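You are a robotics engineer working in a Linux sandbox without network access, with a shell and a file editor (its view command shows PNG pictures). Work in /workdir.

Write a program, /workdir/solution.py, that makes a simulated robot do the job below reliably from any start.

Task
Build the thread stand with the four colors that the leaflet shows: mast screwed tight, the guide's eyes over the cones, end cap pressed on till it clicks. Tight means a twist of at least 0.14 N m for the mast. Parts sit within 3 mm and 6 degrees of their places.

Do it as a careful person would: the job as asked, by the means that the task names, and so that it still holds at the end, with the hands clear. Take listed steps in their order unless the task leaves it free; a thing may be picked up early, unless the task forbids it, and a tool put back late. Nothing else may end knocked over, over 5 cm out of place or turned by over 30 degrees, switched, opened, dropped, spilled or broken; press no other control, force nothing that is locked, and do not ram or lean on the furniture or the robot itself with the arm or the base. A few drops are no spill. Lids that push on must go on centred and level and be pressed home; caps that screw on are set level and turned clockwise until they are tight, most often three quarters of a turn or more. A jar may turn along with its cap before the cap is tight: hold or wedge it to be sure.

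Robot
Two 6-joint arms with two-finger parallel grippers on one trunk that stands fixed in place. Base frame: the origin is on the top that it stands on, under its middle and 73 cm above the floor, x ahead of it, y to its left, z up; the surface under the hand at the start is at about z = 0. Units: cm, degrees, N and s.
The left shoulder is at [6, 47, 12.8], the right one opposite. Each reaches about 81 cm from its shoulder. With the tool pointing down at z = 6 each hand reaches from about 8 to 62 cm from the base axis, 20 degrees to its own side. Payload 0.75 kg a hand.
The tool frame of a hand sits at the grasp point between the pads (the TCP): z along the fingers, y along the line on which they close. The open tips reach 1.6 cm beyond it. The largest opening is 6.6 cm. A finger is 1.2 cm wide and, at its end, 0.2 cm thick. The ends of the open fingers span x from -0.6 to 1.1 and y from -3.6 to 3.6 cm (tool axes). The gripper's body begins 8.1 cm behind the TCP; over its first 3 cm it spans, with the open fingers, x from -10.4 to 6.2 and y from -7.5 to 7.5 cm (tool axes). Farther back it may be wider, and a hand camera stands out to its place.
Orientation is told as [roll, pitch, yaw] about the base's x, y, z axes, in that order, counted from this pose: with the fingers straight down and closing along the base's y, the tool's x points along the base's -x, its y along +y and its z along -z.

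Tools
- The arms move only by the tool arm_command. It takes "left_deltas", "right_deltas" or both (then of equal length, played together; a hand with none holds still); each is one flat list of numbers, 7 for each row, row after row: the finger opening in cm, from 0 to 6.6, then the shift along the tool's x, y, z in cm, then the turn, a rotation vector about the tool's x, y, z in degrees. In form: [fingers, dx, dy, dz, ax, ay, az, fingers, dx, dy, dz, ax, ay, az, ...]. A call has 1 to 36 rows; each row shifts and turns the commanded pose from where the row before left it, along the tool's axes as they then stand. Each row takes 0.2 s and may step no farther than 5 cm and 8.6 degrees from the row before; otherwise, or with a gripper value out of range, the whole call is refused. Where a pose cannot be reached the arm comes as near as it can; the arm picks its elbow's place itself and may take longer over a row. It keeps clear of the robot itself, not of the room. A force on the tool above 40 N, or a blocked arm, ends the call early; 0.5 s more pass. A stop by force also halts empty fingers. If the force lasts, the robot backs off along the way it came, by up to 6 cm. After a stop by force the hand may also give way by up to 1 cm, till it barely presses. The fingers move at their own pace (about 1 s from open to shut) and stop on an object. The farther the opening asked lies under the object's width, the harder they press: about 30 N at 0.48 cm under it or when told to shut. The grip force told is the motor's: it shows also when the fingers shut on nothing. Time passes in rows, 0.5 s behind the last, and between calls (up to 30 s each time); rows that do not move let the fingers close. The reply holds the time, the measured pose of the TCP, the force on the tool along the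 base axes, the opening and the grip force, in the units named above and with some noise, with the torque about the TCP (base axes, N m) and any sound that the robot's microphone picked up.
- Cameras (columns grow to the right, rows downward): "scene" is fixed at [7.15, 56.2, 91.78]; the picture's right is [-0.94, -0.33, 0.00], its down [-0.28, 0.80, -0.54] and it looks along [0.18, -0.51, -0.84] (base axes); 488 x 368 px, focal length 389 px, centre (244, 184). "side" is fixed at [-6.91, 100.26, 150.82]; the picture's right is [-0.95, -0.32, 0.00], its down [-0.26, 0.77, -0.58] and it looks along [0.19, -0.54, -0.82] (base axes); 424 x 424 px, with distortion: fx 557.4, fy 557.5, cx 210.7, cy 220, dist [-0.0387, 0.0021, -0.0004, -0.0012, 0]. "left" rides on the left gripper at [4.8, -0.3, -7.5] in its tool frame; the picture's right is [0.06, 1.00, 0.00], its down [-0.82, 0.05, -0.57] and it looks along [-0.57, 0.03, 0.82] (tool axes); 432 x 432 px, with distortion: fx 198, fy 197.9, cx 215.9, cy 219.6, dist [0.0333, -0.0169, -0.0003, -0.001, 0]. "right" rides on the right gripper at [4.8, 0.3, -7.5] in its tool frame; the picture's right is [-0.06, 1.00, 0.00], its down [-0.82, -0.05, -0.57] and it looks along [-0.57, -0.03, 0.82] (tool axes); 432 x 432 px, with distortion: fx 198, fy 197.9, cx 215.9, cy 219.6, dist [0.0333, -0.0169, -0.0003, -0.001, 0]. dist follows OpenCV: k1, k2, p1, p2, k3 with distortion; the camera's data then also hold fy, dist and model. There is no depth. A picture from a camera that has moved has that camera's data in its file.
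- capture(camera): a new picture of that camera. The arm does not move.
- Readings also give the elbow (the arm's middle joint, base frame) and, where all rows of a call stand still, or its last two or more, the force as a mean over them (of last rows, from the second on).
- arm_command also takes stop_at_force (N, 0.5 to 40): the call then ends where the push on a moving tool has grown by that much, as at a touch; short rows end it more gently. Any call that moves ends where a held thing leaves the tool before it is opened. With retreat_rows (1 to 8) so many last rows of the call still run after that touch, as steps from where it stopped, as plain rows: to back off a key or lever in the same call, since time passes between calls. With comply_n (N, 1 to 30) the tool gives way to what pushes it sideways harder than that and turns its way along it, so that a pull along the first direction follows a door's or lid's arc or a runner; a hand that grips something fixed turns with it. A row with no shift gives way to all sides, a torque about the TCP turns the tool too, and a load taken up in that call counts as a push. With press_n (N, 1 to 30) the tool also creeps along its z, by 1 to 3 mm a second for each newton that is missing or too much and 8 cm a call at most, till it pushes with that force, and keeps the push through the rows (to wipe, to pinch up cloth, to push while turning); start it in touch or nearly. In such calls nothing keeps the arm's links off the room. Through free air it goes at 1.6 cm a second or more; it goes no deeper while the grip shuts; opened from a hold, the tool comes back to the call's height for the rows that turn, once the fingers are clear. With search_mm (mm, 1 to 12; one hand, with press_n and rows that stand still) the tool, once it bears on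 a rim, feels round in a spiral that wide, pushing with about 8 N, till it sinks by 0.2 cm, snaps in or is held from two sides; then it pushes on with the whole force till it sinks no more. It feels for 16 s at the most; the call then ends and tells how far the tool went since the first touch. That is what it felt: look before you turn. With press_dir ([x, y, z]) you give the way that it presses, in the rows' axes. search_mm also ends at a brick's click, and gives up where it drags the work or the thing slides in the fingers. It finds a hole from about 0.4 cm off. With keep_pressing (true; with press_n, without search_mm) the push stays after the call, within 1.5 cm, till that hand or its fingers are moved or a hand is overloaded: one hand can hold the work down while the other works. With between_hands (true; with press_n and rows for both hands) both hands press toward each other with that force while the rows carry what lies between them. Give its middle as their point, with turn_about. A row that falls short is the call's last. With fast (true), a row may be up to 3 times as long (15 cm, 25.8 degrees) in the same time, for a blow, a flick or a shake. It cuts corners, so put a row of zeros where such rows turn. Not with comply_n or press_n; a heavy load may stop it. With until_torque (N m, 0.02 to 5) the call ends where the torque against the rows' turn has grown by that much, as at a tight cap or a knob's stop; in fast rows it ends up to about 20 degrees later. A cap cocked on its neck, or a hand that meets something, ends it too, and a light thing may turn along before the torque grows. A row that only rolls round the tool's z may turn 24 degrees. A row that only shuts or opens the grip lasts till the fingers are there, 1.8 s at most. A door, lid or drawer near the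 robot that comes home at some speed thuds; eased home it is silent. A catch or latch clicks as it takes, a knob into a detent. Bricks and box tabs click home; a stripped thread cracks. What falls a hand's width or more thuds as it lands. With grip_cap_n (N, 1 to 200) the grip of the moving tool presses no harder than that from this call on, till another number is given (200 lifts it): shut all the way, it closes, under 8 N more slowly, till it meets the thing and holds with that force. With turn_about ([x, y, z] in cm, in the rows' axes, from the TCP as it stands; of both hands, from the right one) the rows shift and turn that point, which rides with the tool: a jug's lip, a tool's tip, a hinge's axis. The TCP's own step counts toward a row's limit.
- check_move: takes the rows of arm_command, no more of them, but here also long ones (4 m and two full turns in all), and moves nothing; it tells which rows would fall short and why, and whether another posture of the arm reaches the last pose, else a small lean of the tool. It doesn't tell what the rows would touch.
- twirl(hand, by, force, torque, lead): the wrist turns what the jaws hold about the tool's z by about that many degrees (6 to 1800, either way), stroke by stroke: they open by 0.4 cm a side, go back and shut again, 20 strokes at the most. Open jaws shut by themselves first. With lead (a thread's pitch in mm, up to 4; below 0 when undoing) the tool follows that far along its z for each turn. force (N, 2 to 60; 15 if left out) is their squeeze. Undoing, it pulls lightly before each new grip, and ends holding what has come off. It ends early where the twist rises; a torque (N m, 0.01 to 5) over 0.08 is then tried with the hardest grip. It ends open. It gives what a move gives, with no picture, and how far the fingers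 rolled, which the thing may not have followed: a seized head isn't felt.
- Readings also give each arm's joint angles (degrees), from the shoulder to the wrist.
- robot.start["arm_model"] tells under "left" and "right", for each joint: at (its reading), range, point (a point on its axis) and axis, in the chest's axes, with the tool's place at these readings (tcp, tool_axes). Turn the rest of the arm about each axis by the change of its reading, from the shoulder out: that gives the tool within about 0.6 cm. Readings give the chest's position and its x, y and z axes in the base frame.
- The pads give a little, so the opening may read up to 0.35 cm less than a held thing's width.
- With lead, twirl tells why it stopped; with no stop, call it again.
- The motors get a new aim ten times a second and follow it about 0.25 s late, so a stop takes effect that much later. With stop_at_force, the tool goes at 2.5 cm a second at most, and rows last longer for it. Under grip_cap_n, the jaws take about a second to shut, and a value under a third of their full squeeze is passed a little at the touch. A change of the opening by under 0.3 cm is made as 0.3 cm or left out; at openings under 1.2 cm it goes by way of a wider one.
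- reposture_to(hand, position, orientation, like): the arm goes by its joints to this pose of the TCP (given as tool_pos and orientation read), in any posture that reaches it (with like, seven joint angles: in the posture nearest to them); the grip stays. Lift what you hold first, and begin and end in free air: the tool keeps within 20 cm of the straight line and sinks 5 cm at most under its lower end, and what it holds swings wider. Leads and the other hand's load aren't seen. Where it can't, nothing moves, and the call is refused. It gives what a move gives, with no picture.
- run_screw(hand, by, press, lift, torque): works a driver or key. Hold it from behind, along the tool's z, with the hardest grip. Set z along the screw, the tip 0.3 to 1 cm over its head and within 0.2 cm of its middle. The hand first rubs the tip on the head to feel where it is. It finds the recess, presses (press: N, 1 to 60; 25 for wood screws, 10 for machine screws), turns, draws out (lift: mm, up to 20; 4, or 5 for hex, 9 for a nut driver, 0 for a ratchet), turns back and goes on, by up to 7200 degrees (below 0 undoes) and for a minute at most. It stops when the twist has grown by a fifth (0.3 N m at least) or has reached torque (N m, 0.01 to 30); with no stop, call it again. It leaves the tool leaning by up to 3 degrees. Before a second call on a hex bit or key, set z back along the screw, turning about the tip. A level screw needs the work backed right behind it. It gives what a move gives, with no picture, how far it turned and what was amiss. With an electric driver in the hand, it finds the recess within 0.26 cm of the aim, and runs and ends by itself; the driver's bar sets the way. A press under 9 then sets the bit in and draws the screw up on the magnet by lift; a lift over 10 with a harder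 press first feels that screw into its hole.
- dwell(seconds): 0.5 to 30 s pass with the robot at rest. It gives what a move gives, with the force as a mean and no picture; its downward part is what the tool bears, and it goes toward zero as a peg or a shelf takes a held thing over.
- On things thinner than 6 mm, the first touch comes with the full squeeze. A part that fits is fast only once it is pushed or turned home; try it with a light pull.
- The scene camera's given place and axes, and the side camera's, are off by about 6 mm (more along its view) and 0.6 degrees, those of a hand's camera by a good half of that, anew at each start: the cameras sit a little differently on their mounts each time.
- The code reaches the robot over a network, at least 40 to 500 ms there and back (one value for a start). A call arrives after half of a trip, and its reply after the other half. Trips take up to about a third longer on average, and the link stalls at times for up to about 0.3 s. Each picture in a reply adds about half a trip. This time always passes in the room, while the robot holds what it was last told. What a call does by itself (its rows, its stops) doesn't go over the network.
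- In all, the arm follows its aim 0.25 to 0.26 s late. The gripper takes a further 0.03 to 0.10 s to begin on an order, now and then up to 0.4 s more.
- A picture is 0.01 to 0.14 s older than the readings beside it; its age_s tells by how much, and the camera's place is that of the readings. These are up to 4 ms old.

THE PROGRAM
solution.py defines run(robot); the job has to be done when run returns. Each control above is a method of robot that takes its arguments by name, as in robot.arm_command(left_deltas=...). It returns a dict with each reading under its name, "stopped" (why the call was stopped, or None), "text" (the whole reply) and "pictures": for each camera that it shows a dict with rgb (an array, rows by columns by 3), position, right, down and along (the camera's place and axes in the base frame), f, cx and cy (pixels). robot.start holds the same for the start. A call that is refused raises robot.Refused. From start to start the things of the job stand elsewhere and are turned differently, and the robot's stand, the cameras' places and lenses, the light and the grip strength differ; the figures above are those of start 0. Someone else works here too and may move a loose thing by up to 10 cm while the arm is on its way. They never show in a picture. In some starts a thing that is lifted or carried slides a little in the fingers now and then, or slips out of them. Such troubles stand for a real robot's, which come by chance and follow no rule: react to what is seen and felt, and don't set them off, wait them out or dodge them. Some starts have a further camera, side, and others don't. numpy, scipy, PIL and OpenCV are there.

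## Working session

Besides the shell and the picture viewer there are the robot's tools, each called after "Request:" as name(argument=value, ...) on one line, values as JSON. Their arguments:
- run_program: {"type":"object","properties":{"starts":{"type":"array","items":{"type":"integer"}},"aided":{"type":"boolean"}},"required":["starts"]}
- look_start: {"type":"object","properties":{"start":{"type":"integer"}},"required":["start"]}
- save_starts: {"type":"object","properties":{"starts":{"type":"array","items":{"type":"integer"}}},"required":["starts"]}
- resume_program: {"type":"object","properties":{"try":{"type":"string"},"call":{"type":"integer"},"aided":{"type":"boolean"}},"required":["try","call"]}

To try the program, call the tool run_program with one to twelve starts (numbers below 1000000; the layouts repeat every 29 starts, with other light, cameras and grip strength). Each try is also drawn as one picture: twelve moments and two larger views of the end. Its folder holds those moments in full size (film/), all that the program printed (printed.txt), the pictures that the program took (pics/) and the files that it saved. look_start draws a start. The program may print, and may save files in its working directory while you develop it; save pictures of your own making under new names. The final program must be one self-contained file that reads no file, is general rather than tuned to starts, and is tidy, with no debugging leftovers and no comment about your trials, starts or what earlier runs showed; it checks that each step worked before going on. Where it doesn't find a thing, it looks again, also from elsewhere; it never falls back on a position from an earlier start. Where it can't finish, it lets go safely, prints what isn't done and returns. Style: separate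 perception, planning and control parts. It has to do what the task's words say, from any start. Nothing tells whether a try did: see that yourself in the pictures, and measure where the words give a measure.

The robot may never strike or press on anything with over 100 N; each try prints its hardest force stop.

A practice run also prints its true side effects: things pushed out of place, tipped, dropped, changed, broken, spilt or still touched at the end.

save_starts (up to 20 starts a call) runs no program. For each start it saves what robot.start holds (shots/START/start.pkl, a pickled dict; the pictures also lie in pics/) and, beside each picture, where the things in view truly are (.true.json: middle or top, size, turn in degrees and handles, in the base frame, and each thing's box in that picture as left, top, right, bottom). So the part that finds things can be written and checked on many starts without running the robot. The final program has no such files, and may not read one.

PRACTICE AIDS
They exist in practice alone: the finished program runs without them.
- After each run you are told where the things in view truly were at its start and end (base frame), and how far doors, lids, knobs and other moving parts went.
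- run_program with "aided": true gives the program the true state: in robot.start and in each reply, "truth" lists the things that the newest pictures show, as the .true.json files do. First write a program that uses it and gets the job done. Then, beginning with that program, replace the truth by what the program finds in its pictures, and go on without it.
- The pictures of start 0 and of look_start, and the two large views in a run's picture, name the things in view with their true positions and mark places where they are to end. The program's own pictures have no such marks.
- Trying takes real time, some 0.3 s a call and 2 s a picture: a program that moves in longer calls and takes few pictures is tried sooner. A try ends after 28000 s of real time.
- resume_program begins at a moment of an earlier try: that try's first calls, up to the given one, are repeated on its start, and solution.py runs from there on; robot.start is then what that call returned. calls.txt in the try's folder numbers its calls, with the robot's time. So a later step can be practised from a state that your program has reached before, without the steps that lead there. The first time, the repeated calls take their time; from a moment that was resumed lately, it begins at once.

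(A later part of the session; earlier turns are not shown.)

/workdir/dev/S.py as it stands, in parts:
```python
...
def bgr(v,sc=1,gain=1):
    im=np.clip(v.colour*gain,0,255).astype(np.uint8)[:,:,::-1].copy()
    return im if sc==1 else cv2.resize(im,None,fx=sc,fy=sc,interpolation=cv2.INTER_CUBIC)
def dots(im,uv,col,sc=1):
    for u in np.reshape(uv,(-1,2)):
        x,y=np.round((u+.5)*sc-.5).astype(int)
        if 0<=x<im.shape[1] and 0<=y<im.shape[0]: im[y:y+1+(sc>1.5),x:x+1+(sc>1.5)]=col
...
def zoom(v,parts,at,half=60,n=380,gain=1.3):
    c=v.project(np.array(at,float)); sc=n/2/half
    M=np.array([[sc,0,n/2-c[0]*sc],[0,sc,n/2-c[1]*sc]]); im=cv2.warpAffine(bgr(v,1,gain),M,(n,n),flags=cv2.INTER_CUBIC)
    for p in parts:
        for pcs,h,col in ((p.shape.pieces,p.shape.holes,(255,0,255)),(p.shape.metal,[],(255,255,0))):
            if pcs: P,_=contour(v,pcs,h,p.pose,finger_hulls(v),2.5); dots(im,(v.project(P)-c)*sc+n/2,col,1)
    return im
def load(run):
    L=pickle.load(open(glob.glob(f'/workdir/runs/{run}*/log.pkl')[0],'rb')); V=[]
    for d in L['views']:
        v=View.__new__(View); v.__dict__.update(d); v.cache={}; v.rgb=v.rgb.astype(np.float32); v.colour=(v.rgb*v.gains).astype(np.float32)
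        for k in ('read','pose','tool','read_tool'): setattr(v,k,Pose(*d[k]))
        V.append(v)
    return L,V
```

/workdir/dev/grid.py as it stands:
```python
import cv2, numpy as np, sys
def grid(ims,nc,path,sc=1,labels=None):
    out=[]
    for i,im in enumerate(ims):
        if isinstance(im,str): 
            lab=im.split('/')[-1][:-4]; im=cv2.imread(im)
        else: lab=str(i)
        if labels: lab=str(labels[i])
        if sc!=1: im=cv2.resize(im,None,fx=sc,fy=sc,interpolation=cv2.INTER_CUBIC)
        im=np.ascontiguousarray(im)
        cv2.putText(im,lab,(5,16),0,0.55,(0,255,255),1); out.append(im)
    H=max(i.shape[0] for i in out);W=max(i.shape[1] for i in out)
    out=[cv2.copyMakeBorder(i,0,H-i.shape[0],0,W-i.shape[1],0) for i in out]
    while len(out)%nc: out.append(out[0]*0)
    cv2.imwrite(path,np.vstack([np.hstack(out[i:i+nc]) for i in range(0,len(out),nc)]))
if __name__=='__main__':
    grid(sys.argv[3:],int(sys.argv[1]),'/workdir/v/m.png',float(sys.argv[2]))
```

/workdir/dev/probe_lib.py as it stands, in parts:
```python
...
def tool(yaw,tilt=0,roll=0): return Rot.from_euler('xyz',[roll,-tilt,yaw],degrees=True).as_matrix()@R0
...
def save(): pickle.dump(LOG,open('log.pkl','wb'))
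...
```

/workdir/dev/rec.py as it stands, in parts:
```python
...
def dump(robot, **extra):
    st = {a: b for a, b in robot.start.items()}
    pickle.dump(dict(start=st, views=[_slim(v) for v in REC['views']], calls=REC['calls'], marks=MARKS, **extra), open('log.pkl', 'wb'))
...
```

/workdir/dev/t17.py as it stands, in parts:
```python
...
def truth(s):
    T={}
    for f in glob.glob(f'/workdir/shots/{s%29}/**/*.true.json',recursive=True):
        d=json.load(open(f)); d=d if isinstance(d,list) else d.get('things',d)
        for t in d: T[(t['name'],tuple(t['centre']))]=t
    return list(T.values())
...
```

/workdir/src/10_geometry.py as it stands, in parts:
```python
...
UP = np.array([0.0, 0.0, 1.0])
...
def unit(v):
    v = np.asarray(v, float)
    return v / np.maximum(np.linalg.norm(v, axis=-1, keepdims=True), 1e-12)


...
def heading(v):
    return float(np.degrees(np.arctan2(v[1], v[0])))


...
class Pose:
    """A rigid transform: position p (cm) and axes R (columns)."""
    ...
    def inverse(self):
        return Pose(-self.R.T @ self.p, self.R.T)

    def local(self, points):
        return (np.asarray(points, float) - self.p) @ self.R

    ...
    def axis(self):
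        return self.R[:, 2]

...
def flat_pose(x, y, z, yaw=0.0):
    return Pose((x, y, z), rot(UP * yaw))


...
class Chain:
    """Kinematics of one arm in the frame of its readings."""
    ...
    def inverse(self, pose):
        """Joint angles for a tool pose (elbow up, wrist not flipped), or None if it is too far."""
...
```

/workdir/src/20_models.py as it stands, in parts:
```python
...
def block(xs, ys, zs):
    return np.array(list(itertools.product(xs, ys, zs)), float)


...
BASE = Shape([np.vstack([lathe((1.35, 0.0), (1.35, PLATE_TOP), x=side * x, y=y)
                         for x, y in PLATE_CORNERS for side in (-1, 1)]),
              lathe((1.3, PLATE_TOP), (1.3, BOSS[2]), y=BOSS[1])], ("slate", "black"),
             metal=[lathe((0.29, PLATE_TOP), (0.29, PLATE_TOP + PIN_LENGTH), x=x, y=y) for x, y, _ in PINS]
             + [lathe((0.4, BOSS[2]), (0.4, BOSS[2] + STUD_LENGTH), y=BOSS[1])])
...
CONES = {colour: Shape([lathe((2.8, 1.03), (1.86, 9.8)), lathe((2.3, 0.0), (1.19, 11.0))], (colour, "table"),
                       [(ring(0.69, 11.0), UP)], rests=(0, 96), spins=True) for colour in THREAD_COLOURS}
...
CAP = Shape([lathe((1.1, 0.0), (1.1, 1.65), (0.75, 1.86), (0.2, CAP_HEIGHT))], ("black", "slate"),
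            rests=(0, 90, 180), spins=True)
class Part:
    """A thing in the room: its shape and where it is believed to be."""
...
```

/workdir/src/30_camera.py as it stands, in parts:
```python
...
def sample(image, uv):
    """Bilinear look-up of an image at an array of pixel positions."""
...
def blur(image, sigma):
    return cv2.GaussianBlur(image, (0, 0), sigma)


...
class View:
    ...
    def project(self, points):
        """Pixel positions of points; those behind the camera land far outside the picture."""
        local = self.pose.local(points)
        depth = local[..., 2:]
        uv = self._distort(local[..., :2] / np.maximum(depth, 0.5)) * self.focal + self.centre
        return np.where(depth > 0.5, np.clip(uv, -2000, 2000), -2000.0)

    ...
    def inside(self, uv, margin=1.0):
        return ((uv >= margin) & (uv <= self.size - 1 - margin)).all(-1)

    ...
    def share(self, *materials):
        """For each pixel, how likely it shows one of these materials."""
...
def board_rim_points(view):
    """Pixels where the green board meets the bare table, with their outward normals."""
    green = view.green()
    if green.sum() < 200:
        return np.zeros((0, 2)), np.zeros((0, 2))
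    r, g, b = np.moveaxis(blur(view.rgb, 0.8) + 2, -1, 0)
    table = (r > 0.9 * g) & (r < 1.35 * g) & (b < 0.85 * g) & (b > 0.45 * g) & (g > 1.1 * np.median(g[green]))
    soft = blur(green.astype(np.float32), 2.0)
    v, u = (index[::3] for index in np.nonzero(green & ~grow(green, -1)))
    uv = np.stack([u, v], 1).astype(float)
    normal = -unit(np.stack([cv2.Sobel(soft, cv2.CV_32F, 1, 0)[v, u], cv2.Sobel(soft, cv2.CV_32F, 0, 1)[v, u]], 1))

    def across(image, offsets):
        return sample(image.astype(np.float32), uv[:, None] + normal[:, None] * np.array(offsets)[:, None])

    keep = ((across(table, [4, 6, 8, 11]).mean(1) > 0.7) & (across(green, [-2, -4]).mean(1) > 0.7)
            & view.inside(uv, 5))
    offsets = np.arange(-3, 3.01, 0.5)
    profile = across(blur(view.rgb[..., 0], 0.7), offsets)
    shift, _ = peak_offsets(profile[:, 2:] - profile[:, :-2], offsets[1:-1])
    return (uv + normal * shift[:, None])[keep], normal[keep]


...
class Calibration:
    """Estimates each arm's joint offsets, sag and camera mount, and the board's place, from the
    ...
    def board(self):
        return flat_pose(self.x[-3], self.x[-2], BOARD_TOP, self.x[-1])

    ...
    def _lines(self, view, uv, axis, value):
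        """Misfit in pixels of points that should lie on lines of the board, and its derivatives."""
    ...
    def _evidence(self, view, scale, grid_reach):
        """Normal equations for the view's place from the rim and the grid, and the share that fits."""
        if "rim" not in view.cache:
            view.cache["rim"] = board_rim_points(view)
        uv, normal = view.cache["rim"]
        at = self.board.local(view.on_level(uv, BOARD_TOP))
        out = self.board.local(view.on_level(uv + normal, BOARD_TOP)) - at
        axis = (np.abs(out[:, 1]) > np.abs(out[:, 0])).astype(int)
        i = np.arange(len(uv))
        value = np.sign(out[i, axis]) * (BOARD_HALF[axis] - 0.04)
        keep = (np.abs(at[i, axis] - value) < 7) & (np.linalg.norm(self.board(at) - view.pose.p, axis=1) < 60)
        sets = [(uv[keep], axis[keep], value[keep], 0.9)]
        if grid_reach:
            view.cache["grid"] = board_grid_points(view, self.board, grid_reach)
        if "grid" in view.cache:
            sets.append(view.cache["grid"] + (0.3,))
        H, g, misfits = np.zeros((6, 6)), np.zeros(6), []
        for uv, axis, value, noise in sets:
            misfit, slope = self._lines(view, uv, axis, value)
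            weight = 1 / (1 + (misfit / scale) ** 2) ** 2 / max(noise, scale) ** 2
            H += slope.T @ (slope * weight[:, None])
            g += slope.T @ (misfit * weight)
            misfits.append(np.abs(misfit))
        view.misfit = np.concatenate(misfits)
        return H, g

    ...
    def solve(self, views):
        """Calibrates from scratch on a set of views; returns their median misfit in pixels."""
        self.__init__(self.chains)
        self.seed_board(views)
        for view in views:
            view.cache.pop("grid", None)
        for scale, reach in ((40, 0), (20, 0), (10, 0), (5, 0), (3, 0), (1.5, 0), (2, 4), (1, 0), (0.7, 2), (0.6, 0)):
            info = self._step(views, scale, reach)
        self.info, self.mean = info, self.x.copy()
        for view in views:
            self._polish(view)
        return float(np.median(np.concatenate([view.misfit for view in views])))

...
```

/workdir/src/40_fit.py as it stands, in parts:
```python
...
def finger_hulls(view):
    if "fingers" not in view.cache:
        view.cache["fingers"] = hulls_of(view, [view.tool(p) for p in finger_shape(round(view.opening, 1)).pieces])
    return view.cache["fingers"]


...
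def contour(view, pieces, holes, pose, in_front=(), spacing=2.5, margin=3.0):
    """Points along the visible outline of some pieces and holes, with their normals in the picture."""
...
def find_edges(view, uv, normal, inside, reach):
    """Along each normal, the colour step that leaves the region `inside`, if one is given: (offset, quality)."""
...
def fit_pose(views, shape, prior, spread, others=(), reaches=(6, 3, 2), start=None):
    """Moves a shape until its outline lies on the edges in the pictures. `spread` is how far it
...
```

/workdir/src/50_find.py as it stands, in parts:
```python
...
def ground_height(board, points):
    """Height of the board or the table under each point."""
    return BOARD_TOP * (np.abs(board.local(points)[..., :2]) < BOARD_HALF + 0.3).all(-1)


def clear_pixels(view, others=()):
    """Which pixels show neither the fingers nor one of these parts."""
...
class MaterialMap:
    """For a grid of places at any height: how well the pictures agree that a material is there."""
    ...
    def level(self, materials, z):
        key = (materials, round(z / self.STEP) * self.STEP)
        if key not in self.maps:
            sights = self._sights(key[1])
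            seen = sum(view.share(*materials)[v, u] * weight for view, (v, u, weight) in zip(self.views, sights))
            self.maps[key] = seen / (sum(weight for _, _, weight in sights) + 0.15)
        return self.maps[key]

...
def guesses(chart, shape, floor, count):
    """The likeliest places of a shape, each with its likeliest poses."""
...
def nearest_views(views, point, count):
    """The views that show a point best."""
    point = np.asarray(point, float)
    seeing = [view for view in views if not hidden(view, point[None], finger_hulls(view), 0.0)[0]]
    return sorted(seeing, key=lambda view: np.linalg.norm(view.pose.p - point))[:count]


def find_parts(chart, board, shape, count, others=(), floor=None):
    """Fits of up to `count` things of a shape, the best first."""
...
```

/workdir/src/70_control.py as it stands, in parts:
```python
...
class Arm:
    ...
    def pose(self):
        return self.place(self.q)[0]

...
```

View /workdir/v/m.png

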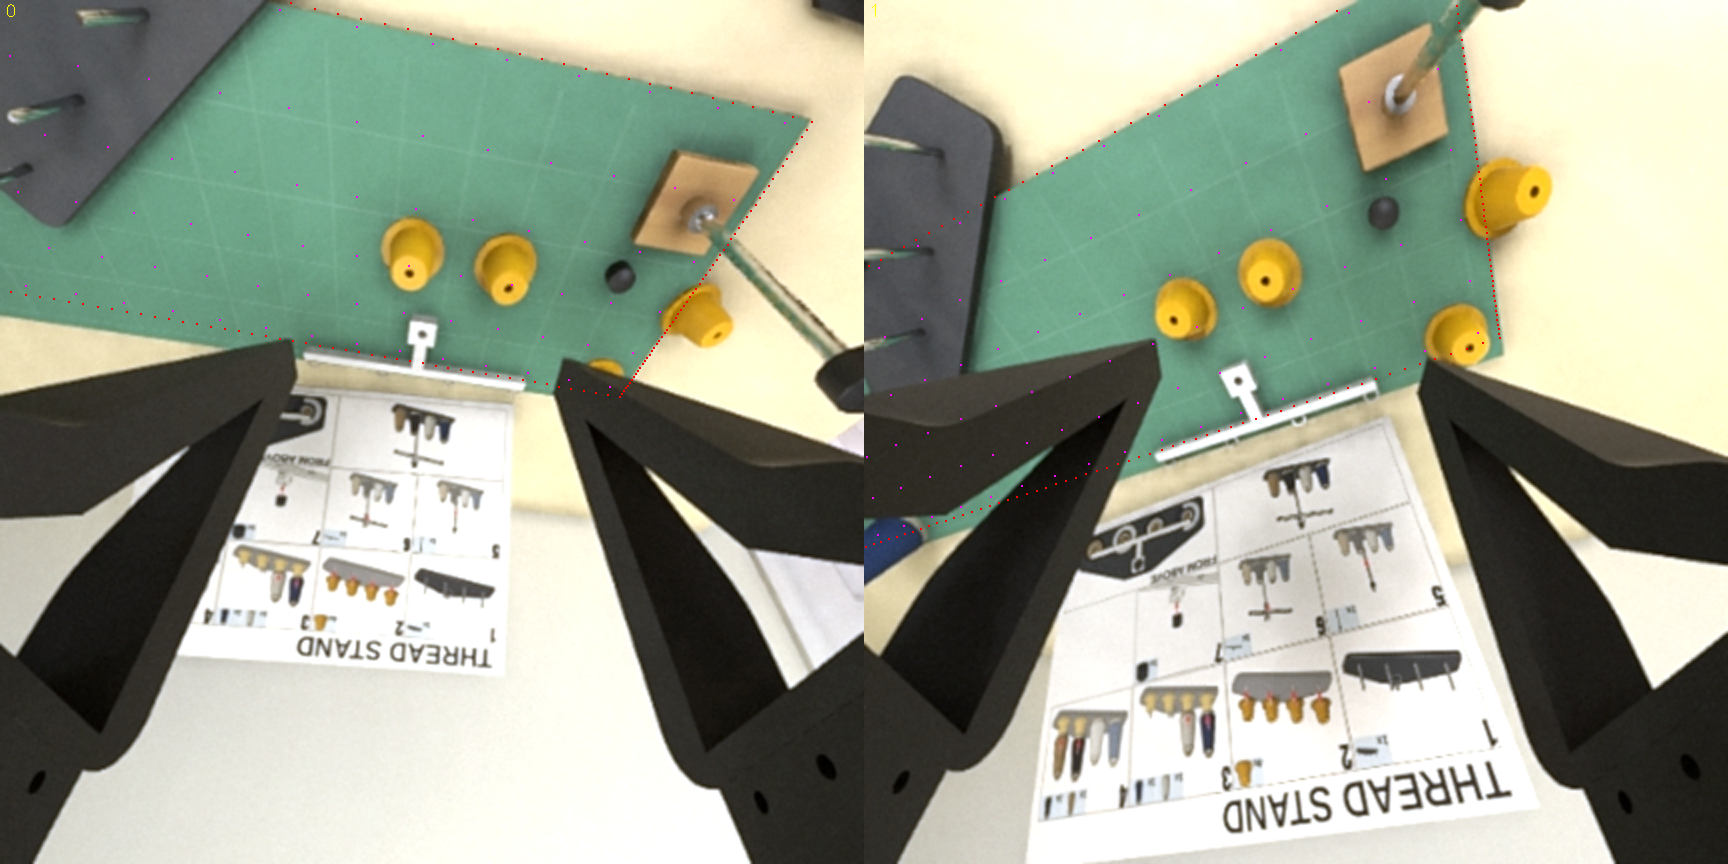

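```bash
cd /workdir; cat > dev/t21.py <<'E'
from S import *
s=int(sys.argv[1]); L,V=load(f'021_start{s}')
ims=[]
for i in map(int,sys.argv[2:]):
    v=V[i]; im=bgr(v,1,1.5); uv,n=board_rim_points(v); dots(im,uv,(0,0,255)); ims.append(im)
grid(ims,4,'/workdir/v/m.png',1.05)
E
python3 dev/t21.py 65 0 2 4 6 8 10 12 16
```

```text
(no output)
```

View /workdir/v/m.png

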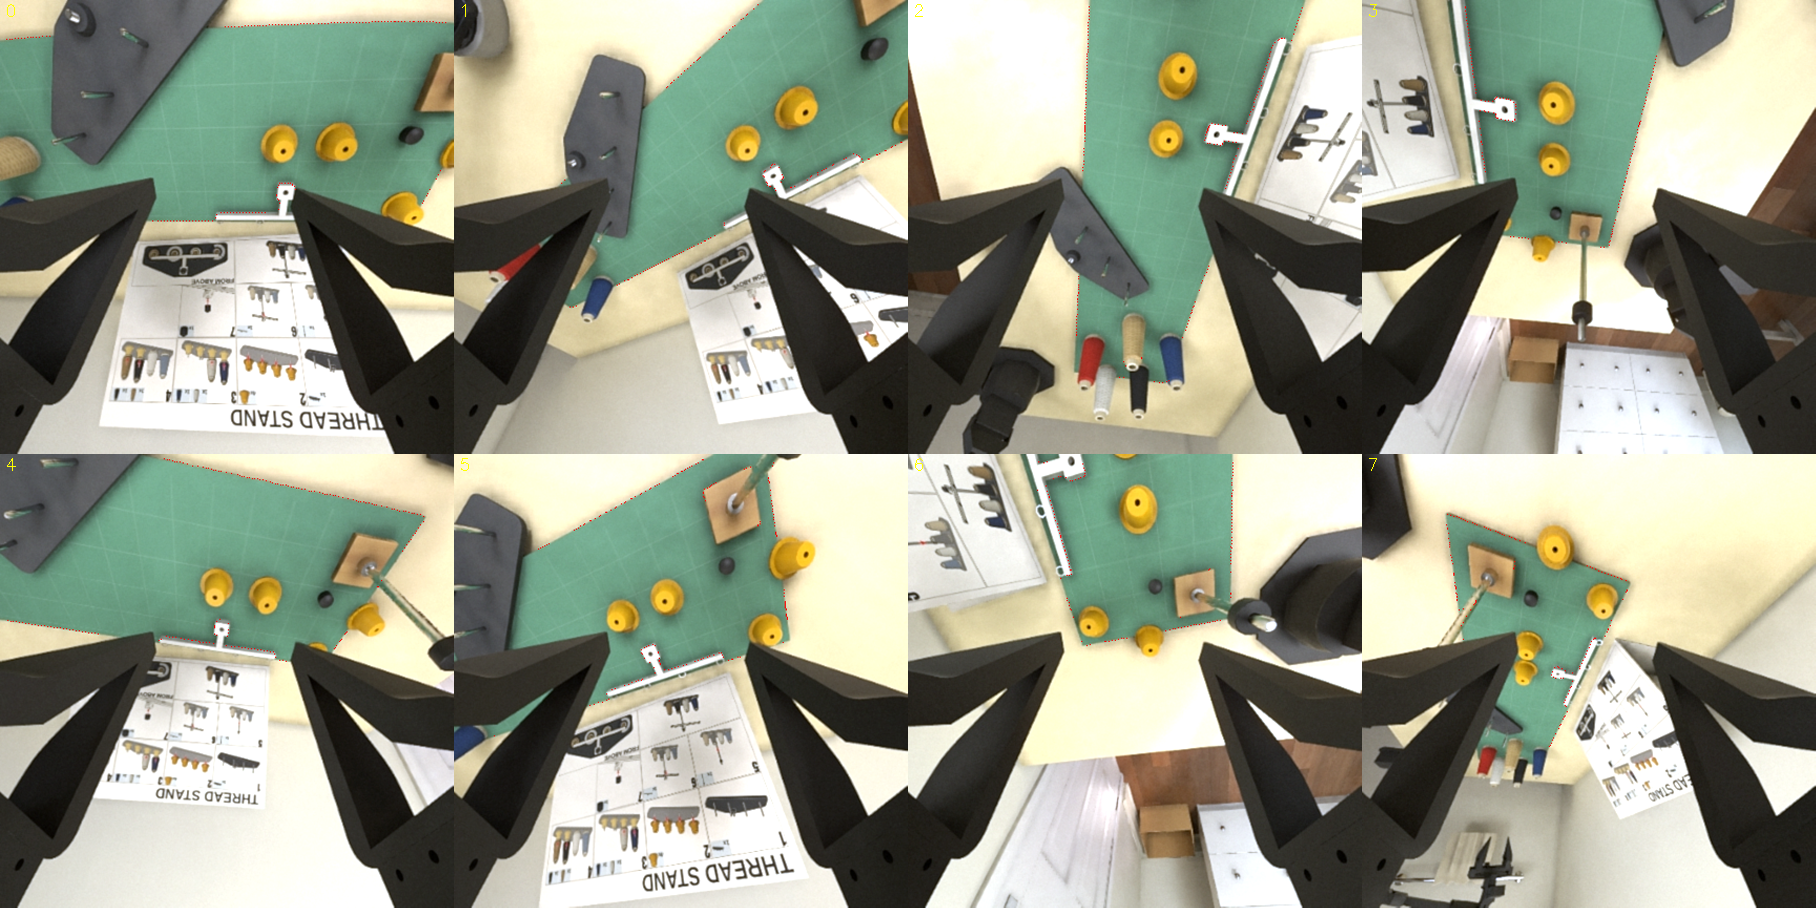

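```bash
cd /workdir; python3 - <<'E'
import re
p='src/30_camera.py'; s=open(p).read()
s=s.replace('''    r, g, b = np.moveaxis(blur(view.rgb, 0.8) + 2, -1, 0)
    table = (r > 0.9 * g) & (r < 1.35 * g) & (b < 0.85 * g) & (b > 0.45 * g) & (g > 1.1 * np.median(g[green]))
''','''    r, g, b = np.moveaxis(blur(view.colour, 0.8) + 2, -1, 0)
    tan = (r > 0.9 * g) & (r < 1.2 * g) & (b < 0.89 * g) & (b > 0.6 * g)
    table = (tan | (view.rgb.max(2) > 248)) & (g > 1.1 * np.median(g[green]))
''')
s=s.replace('''    keep = ((across(table, [4, 6, 8, 11]).mean(1) > 0.7) & (across(green, [-2, -4]).mean(1) > 0.7)
            & view.inside(uv, 5))''','''    keep = ((across(table, [4, 6, 8, 11]).mean(1) > 0.7) & (across(green, [-2, -4]).mean(1) > 0.7)
            & (across(green, range(5, 30, 2)).max(1) < 0.3) & view.inside(uv, 5))''')
s=s.replace('''        """Normal equations for the view's place from the rim and the grid, and the share that fits."""''','''        """Normal equations for the view's place from the rim and the grid. Things on the board make
        false rims inside it only, so while the fit is rough, what lies outside counts for more."""''')
s=s.replace('''        sets = [(uv[keep], axis[keep], value[keep], 0.9)]''','''        sets = [(uv[keep], axis[keep], value[keep], 0.9, 3.0 if scale > 2 else 1.0)]''')
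s=s.replace('''view.cache["grid"] + (0.3,))''','''view.cache["grid"] + (0.3, 1.0))''')
s=s.replace('''        for uv, axis, value, noise in sets:
            misfit, slope = self._lines(view, uv, axis, value)
            weight = 1 / (1 + (misfit / scale) ** 2) ** 2 / max(noise, scale) ** 2
''','''        for uv, axis, value, noise, outside in sets:
            misfit, slope = self._lines(view, uv, axis, value)
            reach = scale * np.where(misfit * value > 0, outside, 1.0)
            weight = 1 / (1 + (misfit / reach) ** 2) ** 2 / max(noise, scale) ** 2
''')
s=s.replace('''returns their median misfit in pixels."""''','''returns the share of their points that fit."""''')
s=s.replace('''        return float(np.median(np.concatenate([view.misfit for view in views])))''','''        return min(np.mean(np.concatenate([view.misfit for view in views if view.hand == hand]) < 1.2)
                   for hand in self.chains)''')
open(p,'w').write(s)
E
cat >> dev/S.py <<'E'
def recal(run):
    L,V=load(run); ch={h:Chain(L['start'],h) for h in('left','right')}; C=Calibration(ch); q=C.solve(V); return L,V,C,q
E
cat > dev/t22.py <<'E'
from S import *
for s in (58,60,61,64,65,66,71,74,77,81,85,86):
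    L,V,C,q=recal(f'021_start{s}'); x=C.x; print(s,'%.2f'%q,x[9:12],x[27:30],x[-3:],sum(len(v.cache['rim'][0]) for v in V),sum(len(v.cache['grid'][0]) for v in V))
E
python3 dev/t22.py
```

```text
58 1.00 [-0.36 -0.06  0.07] [-0.16 -0.1  -0.22] [34.01  2.03 -0.24] 2223 1061
60 0.99 [0.32 0.01 0.12] [-0.27 -0.6   0.24] [34.59 12.25  0.28] 2559 1120
61 0.99 [ 0.32  0.18 -0.25] [ 0.17  0.39 -0.13] [34.67 -3.35 -0.83] 2613 1033
64 0.99 [-0.01  0.25  0.12] [-0.09  0.15 -0.02] [34.72  1.61 -1.27] 2374 1282
65 0.99 [-0.08  0.14 -0.2 ] [ 0.01 -0.05 -0.59] [35.23  1.46  0.06] 2078 1098
66 0.99 [-0.39  0.2   0.42] [-0.01 -0.07  0.28] [34.54  7.06 -0.13] 2636 964
71 0.99 [-0.4   0.16  0.44] [-0.05 -0.19  0.48] [34.44  2.06  0.32] 2614 1143
74 0.99 [-0.33 -0.16  0.02] [-0.39  0.19  0.36] [34.58  2.01  0.27] 2912 974
77 0.98 [0.12 0.16 0.28] [-0.94  0.18  0.12] [34.5   1.9  -0.49] 2476 1127
81 0.99 [ 0.09  0.05 -0.44] [-0.04  0.04 -0.05] [34.26 11.52 -0.13] 2440 1034
85 0.99 [ 0.02 -0.1  -0.04] [ 0.49  0.16 -0.21] [34.11  1.73 -0.26] 2746 916
86 0.99 [ 0.21 -0.11  0.49] [ 0.32  0.12 -0.12] [33.96  2.2   0.14] 2606 950
```

```bash
cd /workdir; cat > dev/t23.py <<'E'
from t17 import *
acc={}
for s in (58,60,61,64,65,66,71,74,77,81,85,86):
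    L,V,C,q=recal(f'021_start{s}'); board=C.board; T=truth(s)
    tb=[t for t in T if t['name']=='green work board'][0]; TB=flat_pose(*tb['centre'][:2],.9,tb['yaw']+90); X=board@TB.inverse(); out=[]
    for t in T:
        n=t['name']
        if n.endswith('thread cone') or n=='end cap':
            c=X(np.array(t['centre'],float)); vs=nearest_views(V,c,5); cols=[]
            for v in vs:
                w=unit(v.pose.p-c)
                if n!='end cap' and t['tilt']<10 and w[2]>.93: continue
                uv=v.project(c); cols.append(np.median(sample(v.colour,uv+np.array([[a,b] for a in(-2,0,2) for b in (-2,0,2)])),axis=0))
            acc.setdefault(n,[]).extend(cols)
            if n[:3] in('bla','end','whi','blu') and cols: out.append(n[:5]+str(np.median(cols,0).round()))
    print(s,*out)
for n,c in acc.items():
    c=np.array(c); l=np.log(c+10); print(n,np.median(c,0),'r-g',np.percentile(l[:,0]-l[:,1],[10,50,90]),'b-g',np.percentile(l[:,2]-l[:,1],[10,50,90]),'light',np.percentile(np.exp(l.mean(1))-10,[10,50,90]))
E
python3 dev/t23.py
```

```text
58 blue [29. 40. 62.] black[30. 29. 28.] end c[44. 44. 44.]
60 blue [35. 47. 79.] white[129. 128. 119.] black[32. 31. 31.] end c[54. 54. 54.]
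61 blue [29. 41. 67.] black[40. 39. 40.] end c[47. 47. 46.]
64 blue [35. 48. 78.] black[35. 35. 34.] end c[49. 49. 49.]
65 blue [31. 43. 68.] white[135. 134. 123.] black[28. 27. 26.] end c[45. 45. 44.]
66 blue [25. 34. 53.] white[166. 163. 158.] black[24. 22. 18.] end c[46. 46. 46.]
71 blue [39. 53. 83.] white[150. 155. 149.] black[32. 31. 32.] end c[46. 47. 46.]
74 blue [35. 49. 79.] white[170. 170. 164.] black[35. 35. 36.] end c[54. 52. 51.]
77 blue [33. 47. 74.] white[147. 147. 135.] black[30. 29. 29.] end c[45. 45. 43.]
81 blue [31. 44. 71.] black[24. 24. 23.] end c[50. 52. 52.]
85 blue [31. 41. 63.] black[31. 30. 29.] end c[55. 56. 57.]
86 blue [33. 45. 72.] white[146. 143. 136.] black[29. 27. 19.] end c[47. 47. 46.]
blue thread cone [33.32 46.72 73.54] r-g [-0.27 -0.25 -0.22] b-g [0.3  0.4  0.42] light [33.32 48.64 57.9 ]
white thread cone [144.31 143.88 135.57] r-g [-0.01  0.01  0.02] b-g [-0.09 -0.04 -0.03] light [118.69 142.04 159.92]
black thread cone [31.15 30.77 30.38] r-g [-0.01  0.01  0.03] b-g [-0.09 -0.01  0.02] light [23.13 30.69 37.63]
beige thread cone [117.15 102.62  73.56] r-g [0.12 0.15 0.17] b-g [-0.35 -0.32 -0.3 ] light [ 78.25  96.16 115.09]
end cap [47.4  47.34 46.58] r-g [-0.03 -0.01  0.01] b-g [-0.04 -0.01  0.01] light [42.85 46.91 54.54]
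red thread cone [113.22  32.16  26.78] r-g [1.03 1.06 1.11] b-g [-0.18 -0.14 -0.12] light [44.68 47.98 50.55]
```

```bash
cd /workdir; cat > dev/t24.py <<'E'
from t17 import *
s=int(sys.argv[1]); L,V,C,q=recal(f'021_start{s}'); board=C.board
chart=MaterialMap(V,(8,board.p[1]-62),(54,board.p[1]+62)); floor=ground_height(board,np.dstack([chart.grid,chart.grid[...,:1]*0]))
for sh in (CAP,CONES['black'],CONES['white']):
    for o in guesses(chart,sh,floor,4): print([(p.p,round(p.tilt)) for p in o])
    print()
ims=[cv2.cvtColor((chart.level(m,z)*255).astype(np.uint8),cv2.COLOR_GRAY2BGR) for m,z in ((('black','slate'),2),(('black',),6),(('white',),6),(('blue',),6))]
ims=[cv2.resize(i,None,fx=2.4,fy=2.4) for i in ims]+[np.where(clear_pixels(V[k])[...,None],bgr(V[k],1,1.3),np.uint8([255,0,255])) for k in (8,9)]+[cv2.cvtColor((V[k].share('black')*255).astype(np.uint8),cv2.COLOR_GRAY2BGR) for k in (8,9)]
grid(ims,4,'/workdir/v/m.png')
E
python3 dev/t24.py 60
```

```text
[(array([ 35.23, -25.31,   2.  ]), 90), (array([ 35.23, -28.  ,   2.  ]), 90), (array([ 36.  , -26.65,   0.9 ]), 0)]
[(array([  8.9 , -37.69,   1.1 ]), 90), (array([  9.4 , -38.55,   0.  ]), 0), (array([ 11.1 , -37.85,   1.1 ]), 90)]
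[(array([  7.7 , -48.35,   1.1 ]), 90), (array([  9.23, -49.34,   1.1 ]), 90), (array([  9.4 , -49.05,   0.  ]), 0)]
[(array([ 15.77, -49.  ,   1.1 ]), 90), (array([ 15.  , -49.05,   2.  ]), 180), (array([ 15.17, -48.07,   1.1 ]), 90)]

[(array([14.23, 42.11,  2.89]), 96), (array([10.55, 51.53,  2.89]), 96), (array([10.1 , 44.05,  0.  ]), 0)]
[(array([ 13.85, -49.54,   2.89]), 96), (array([ 18.04, -45.08,   2.89]), 96), (array([ 10.17, -38.02,   2.89]), 96)]
[(array([ 18.04, -45.78,   2.89]), 96), (array([ 10.1 , -46.95,   0.  ]), 0), (array([  6.36, -49.52,   2.89]), 96)]
[(array([17.34, 45.22,  2.89]), 96), (array([ 6.36, 41.48,  2.89]), 96), (array([10.8 , 43.35,  0.  ]), 0)]

[(array([51.4 , 37.75,  0.  ]), 0), (array([50.45, 30.96,  2.89]), 96), (array([52.35, 40.33,  2.89]), 96)]
[(array([51.15, 39.63,  2.89]), 96), (array([50.45, 28.86,  2.89]), 96), (array([51.4 , 34.25,  0.  ]), 0)]
[(array([53.49, 23.06,  2.89]), 96), (array([51.4 , 21.65,  0.  ]), 0), (array([50.45, 15.56,  2.89]), 96)]
[(array([51.15, 18.36,  2.89]), 96), (array([51.4 , 23.75,  0.  ]), 0), (array([53.75, 29.13,  2.89]), 96)]
```

View /workdir/v/m.png

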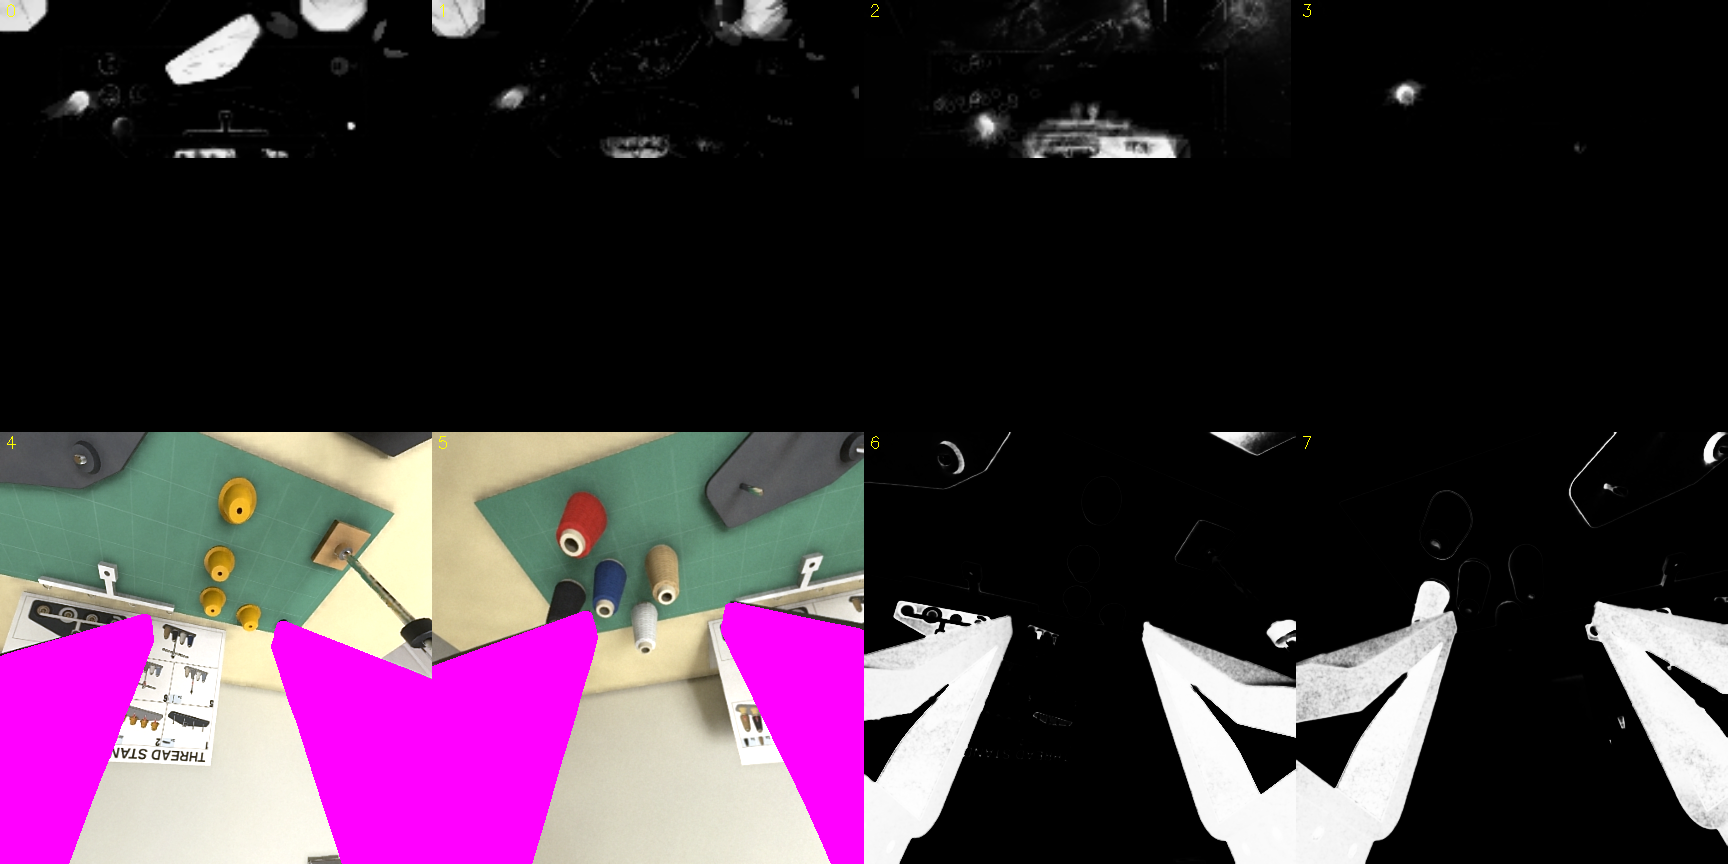

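```bash
cd /workdir; cat > dev/t25.py <<'E'
from t17 import *
ims=[]
for s in map(int,sys.argv[1:]):
    L,V,C,q=recal(f'021_start{s}'); board=C.board
    chart=MaterialMap(V,(8,board.p[1]-25),(54,board.p[1]+25)); f,=find_parts(chart,board,BASE,1); print(s,f.pose.p,f.pose.tilt,heading(f.pose.axis),f.pose.yaw,f.share,[t for t in truth(s) if 'base' in t['name']])
    c=f.pose(BASE.pieces[0]); lo=c[np.argsort(c[:,2])[:1]]; print(' lowest',lo, 'over board min', c[ground_height(board,c)>0][:,2].min())
    for v in nearest_views(V,f.pose.p,4): ims.append(zoom(v,[Part('b',BASE,f.pose)],f.pose([0,0,3]),95,450,2.0))
grid(ims,4,'/workdir/v/m.png')
E
python3 dev/t25.py 58 60
```

```text
58 [20.46  3.93  0.62] 7.148825457037868 -174.3644619378999 109.87683618636126 0.9310344827586207 [{'name': 'cone stand base', 'centre': [20.6, 3.8, 4.6], 'size': [30.0, 11.8, 7.8], 'yaw': 110.0, 'tilt': 6, 'foot_top_z': [-0.1, 9.3], 'box': [-14, -11, 250, 101]}]
 lowest [[13.98  4.91 -0.17]] over board min 0.7666749414107549
60 [23.71 13.3   0.78] 5.4326927854228115 -162.5079600750519 -56.80083623332544 0.8901869158878505 [{'name': 'cone stand base', 'centre': [23.3, 13.2, 4.6], 'size': [30.0, 11.8, 7.8], 'yaw': -57.0, 'tilt': 3, 'foot_top_z': [0.0, 9.3], 'box': [-10, -10, 95, 28]}]
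 lowest [[11.16 21.88 -0.11]] over board min 0.5887607608119574
```

View /workdir/v/m.png

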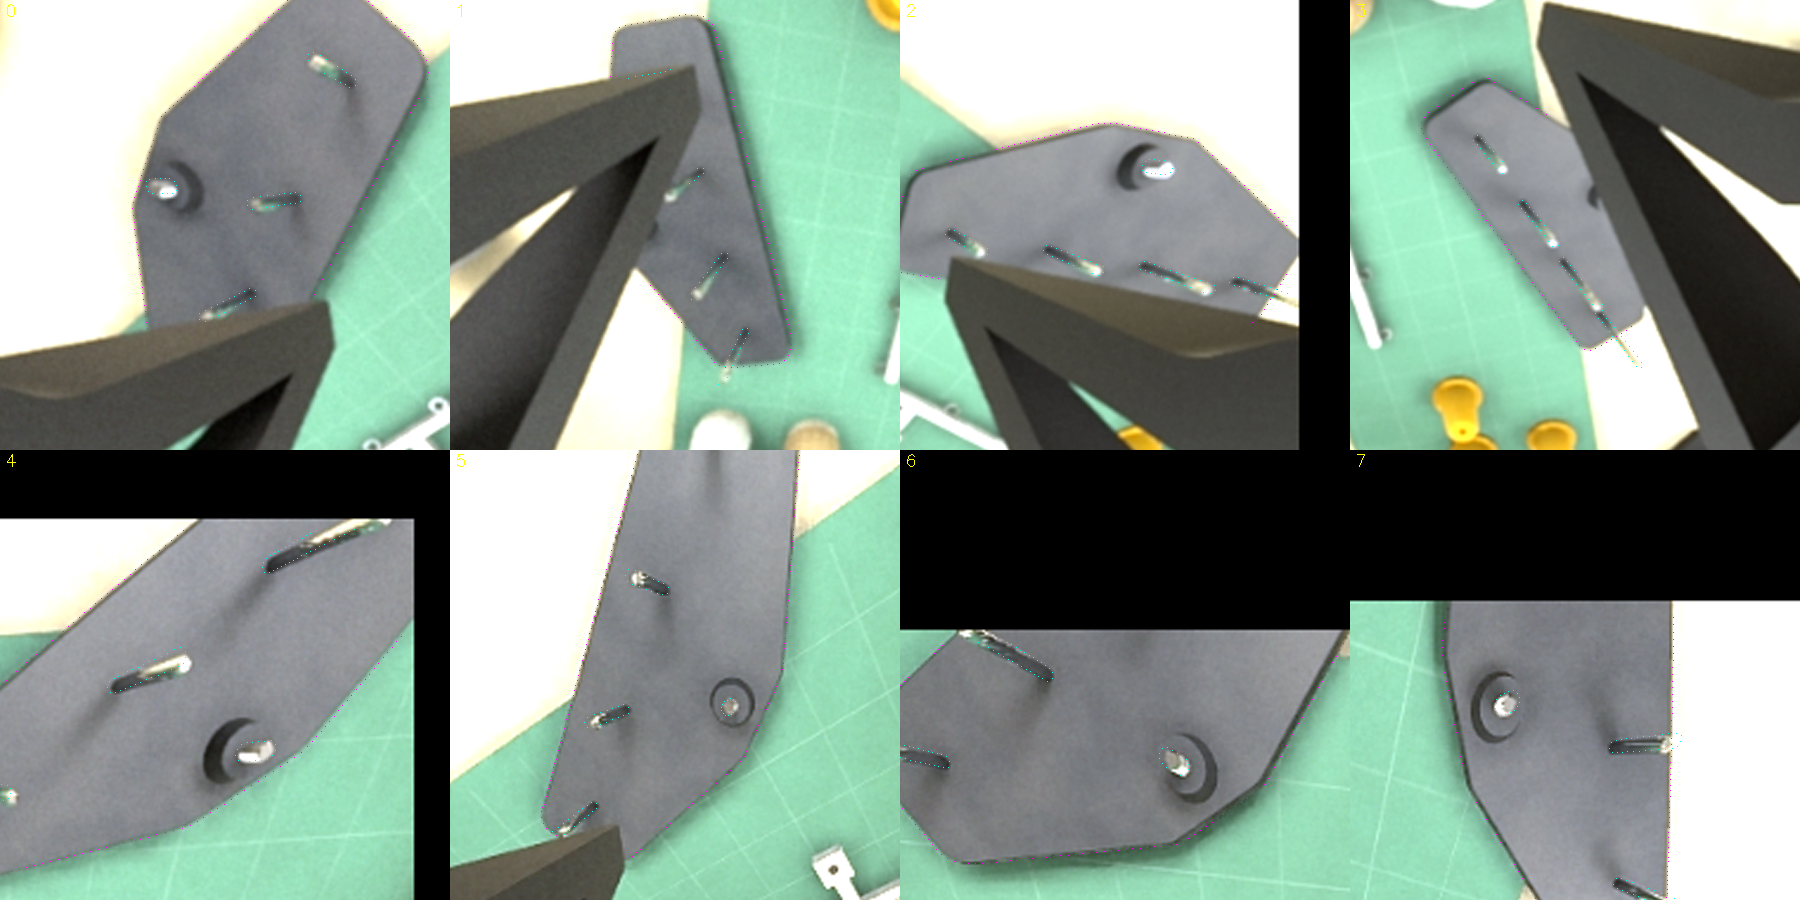

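```bash
cd /workdir; cat > dev/t26.py <<'E'
from t17 import *
for s in map(int,sys.argv[1:]):
    L,V,C,q=recal(f'021_start{s}'); board=C.board
    chart=MaterialMap(V,(8,board.p[1]-25),(54,board.p[1]+25)); f,=find_parts(chart,board,BASE,1)
    box=f.pose(block((-15,15),(-5.9,5.9),(0,7.8)))
    print(s,f.pose([0,0,3.9]),'%.1f %.0f %.1f'%(f.pose.tilt,heading(f.pose.axis),f.pose.yaw),box[:,2].min().round(2),box[:,2].max().round(2))
    for r in (L['start'],L['calls'][-1][2]): print('   ',[(t['centre'],t['yaw'],t['tilt'],t['foot_top_z']) for t in r.get('truth',[]) if 'base' in t['name']][:1])
    for sub,name in ((V[0::2],'left'),(V[1::2],'right')):
        g=fit_pose(nearest_views(sub,f.pose.p,7),BASE,f.pose,(3,3,3,1,1,.5)); print('   ',name,g.pose.p,'%.1f %.0f'%(g.pose.tilt,heading(g.pose.axis)),g.share)
E
python3 dev/t26.py 58 60 64 65 61 74
```

```text
58 [19.98  3.89  4.49] 7.1 -174 109.9 -0.55 9.54
    [([20.6, 3.9, 4.6], 110.0, 6, [-0.1, 9.3])]
    [([20.6, 3.9, 4.6], 110.0, 6, [-0.1, 9.3])]
    left [20.42  3.91  0.53] 7.7 -170 0.9076305220883534
    right [20.45  4.    0.65] 6.3 -178 0.9731182795698925
60 [23.36 13.19  4.66] 5.4 -163 -56.8 -0.14 9.47
    [([23.3, 13.2, 4.6], -57.0, 3, [0.0, 9.3])]
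    [([23.3, 13.2, 4.6], -57.0, 3, [0.0, 9.3])]
    left [23.73 13.3   0.85] 6.0 -157 0.9259259259259259
    right [23.63 13.38  0.84] 2.8 145 0.9882352941176471
64 [22.5   1.92  4.73] 5.9 168 -124.1 -0.3 9.76
    [([22.4, 1.9, 4.6], -123.0, 4, [-0.1, 9.3])]
    [([22.4, 1.9, 4.6], -123.0, 4, [-0.1, 9.3])]
    left [22.91  1.77  0.68] 3.6 -170 0.9915966386554622
    right [22.91  1.82  0.91] 5.8 162 0.9628571428571429
65 [23.53 -0.61  4.56] 2.5 -168 129.9 0.13 8.99
    [([23.4, -0.5, 4.6], 130.0, 2, [0.2, 8.9])]
    [([23.4, -0.5, 4.6], 130.0, 2, [0.2, 8.9])]
    left [23.75 -0.59  0.79] 3.4 -143 0.94
    right [23.65 -0.53  0.81] 2.0 103 0.9718804920913884
61 [26.36 -3.68  4.83] 0.4 168 -114.3 0.88 8.79
    [([26.2, -3.4, 4.8], -113.0, 0, [0.9, 8.7])]
    [([26.2, -3.4, 4.8], -113.0, 0, [0.9, 8.7])]
    left [26.38 -3.71  1.01] 2.4 -44 0.9737827715355806
    right [26.4  -3.64  1.02] 2.3 141 0.9523809523809523
74 [29.9   1.98  4.8 ] 0.0 -92 -89.8 0.9 8.71
    [([29.8, 2.0, 4.8], -90.0, 0, [0.9, 8.7])]
    [([29.8, 2.0, 4.8], -90.0, 0, [0.9, 8.7])]
    left [29.89  1.96  0.98] 1.1 -59 0.9649390243902439
    right [29.91  2.08  0.93] 0.8 58 0.8981481481481481
```

```bash
cd /workdir; cat > dev/cachecal.py <<'E'
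from S import *
ALL=(58,60,61,64,65,66,71,74,77,81,85,86)
import os
def cached(s,run='021'):
    L,V=load(f'{run}_start{s}'); f=f'/workdir/v/cal_{run}_{s}.pkl'; ch={h:Chain(L['start'],h) for h in('left','right')}; C=Calibration(ch)
    if not os.path.exists(f):
        C.solve(V); pickle.dump((C.x,C.mean,C.info,[(v.pose.p,v.pose.R,v.tool.p,v.tool.R) for v in V]),open(f,'wb'))
    C.x,C.mean,C.info,P=pickle.load(open(f,'rb'))
    for v,p in zip(V,P): v.pose,v.tool=Pose(*p[:2]),Pose(*p[2:])
    return L,V,C
E
cat > dev/t27.py <<'E'
from t17 import *
from cachecal import *
R=[]
for s in (61,66,71,74,77,81,85,86):
    L,V,C=cached(s); board=C.board
    chart=MaterialMap(V,(8,board.p[1]-25),(54,board.p[1]+25)); f,=find_parts(chart,board,BASE,1)
    vs=nearest_views(V,f.pose.p,10); f=fit_pose(vs,BASE,flat_pose(*f.pose.p[:2],.9,f.pose.yaw),(.001,.001,5,1,1,.001))
    for v in vs:
        P,n=contour(v,BASE.pieces[:1],[],f.pose,finger_hulls(v)); 
        if len(P)<6: continue
        uv=v.project(P); off,q=find_edges(v,uv,n,v.share('slate','black'),3); loc=f.pose.local(P)
        up=np.sum((v.project(P+.01*UP)-uv)*n,1)/.01; scale=v.focal[0]/v.pose.local(P)[:,2]
        bg=sample(v.colour,uv+5*n)[:,1]
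        R.append(np.c_[off,q,loc,up,scale,bg,np.full(len(P),s)])
R=np.vstack(R); R=R[(R[:,1]>.5)&(abs(R[:,0])<2.5)]; np.save('/workdir/v/R.npy',R)
for name,m in (('bottom',R[:,4]<.1),('top',R[:,4]>1.4)):
  for bn,b in (('green',R[:,7]<125),('table',R[:,7]>135)):
    r=R[m&b]; A=np.c_[r[:,5],r[:,6],np.ones(len(r))]; print(name,bn,len(r),'dz,dr,px',np.linalg.lstsq(A,r[:,0],rcond=None)[0],'dz,px',np.linalg.lstsq(A[:,[0,2]],r[:,0],rcond=None)[0],r[:,0].mean().round(2),r[:,0].std().round(2))
    for lo,hi in ((0,.5),(.5,1),(1,2),(2,3),(3,5),(5,9)):
        k=(abs(r[:,5])>lo)&(abs(r[:,5])<hi)
        if k.sum()>10: print('     ',lo,hi,k.sum(),np.median(r[k,0]).round(2))
E
python3 dev/t27.py
```

```text
bottom green 2582 dz,dr,px [ 0.44 -0.03  0.04] dz,px [ 0.45 -0.14] -0.56 0.66
      0 0.5 1045 -0.13
      0.5 1 461 -0.22
      1 2 792 -0.52
      2 3 252 -1.36
      3 5 32 -1.65
bottom table 89 dz,dr,px [ 0.23 -0.36  2.06] dz,px [0.37 0.09] -0.25 0.7
      0 0.5 36 -0.01
      0.5 1 13 -0.33
      1 2 33 -0.58
top green 4566 dz,dr,px [-0.03 -0.01  0.13] dz,px [-0.03  0.05] -0.01 0.31
      0 0.5 590 0.08
      0.5 1 1055 0.03
      1 2 1554 0.03
      2 3 649 -0.01
      3 5 675 -0.07
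      5 9 43 -0.45
top table 596 dz,dr,px [-0.02 -0.04  0.3 ] dz,px [-0.02  0.04] -0.0 0.34
      0 0.5 23 0.1
      0.5 1 54 0.02
      1 2 223 -0.03
      2 3 185 -0.09
      3 5 88 -0.03
      5 9 23 0.08
```

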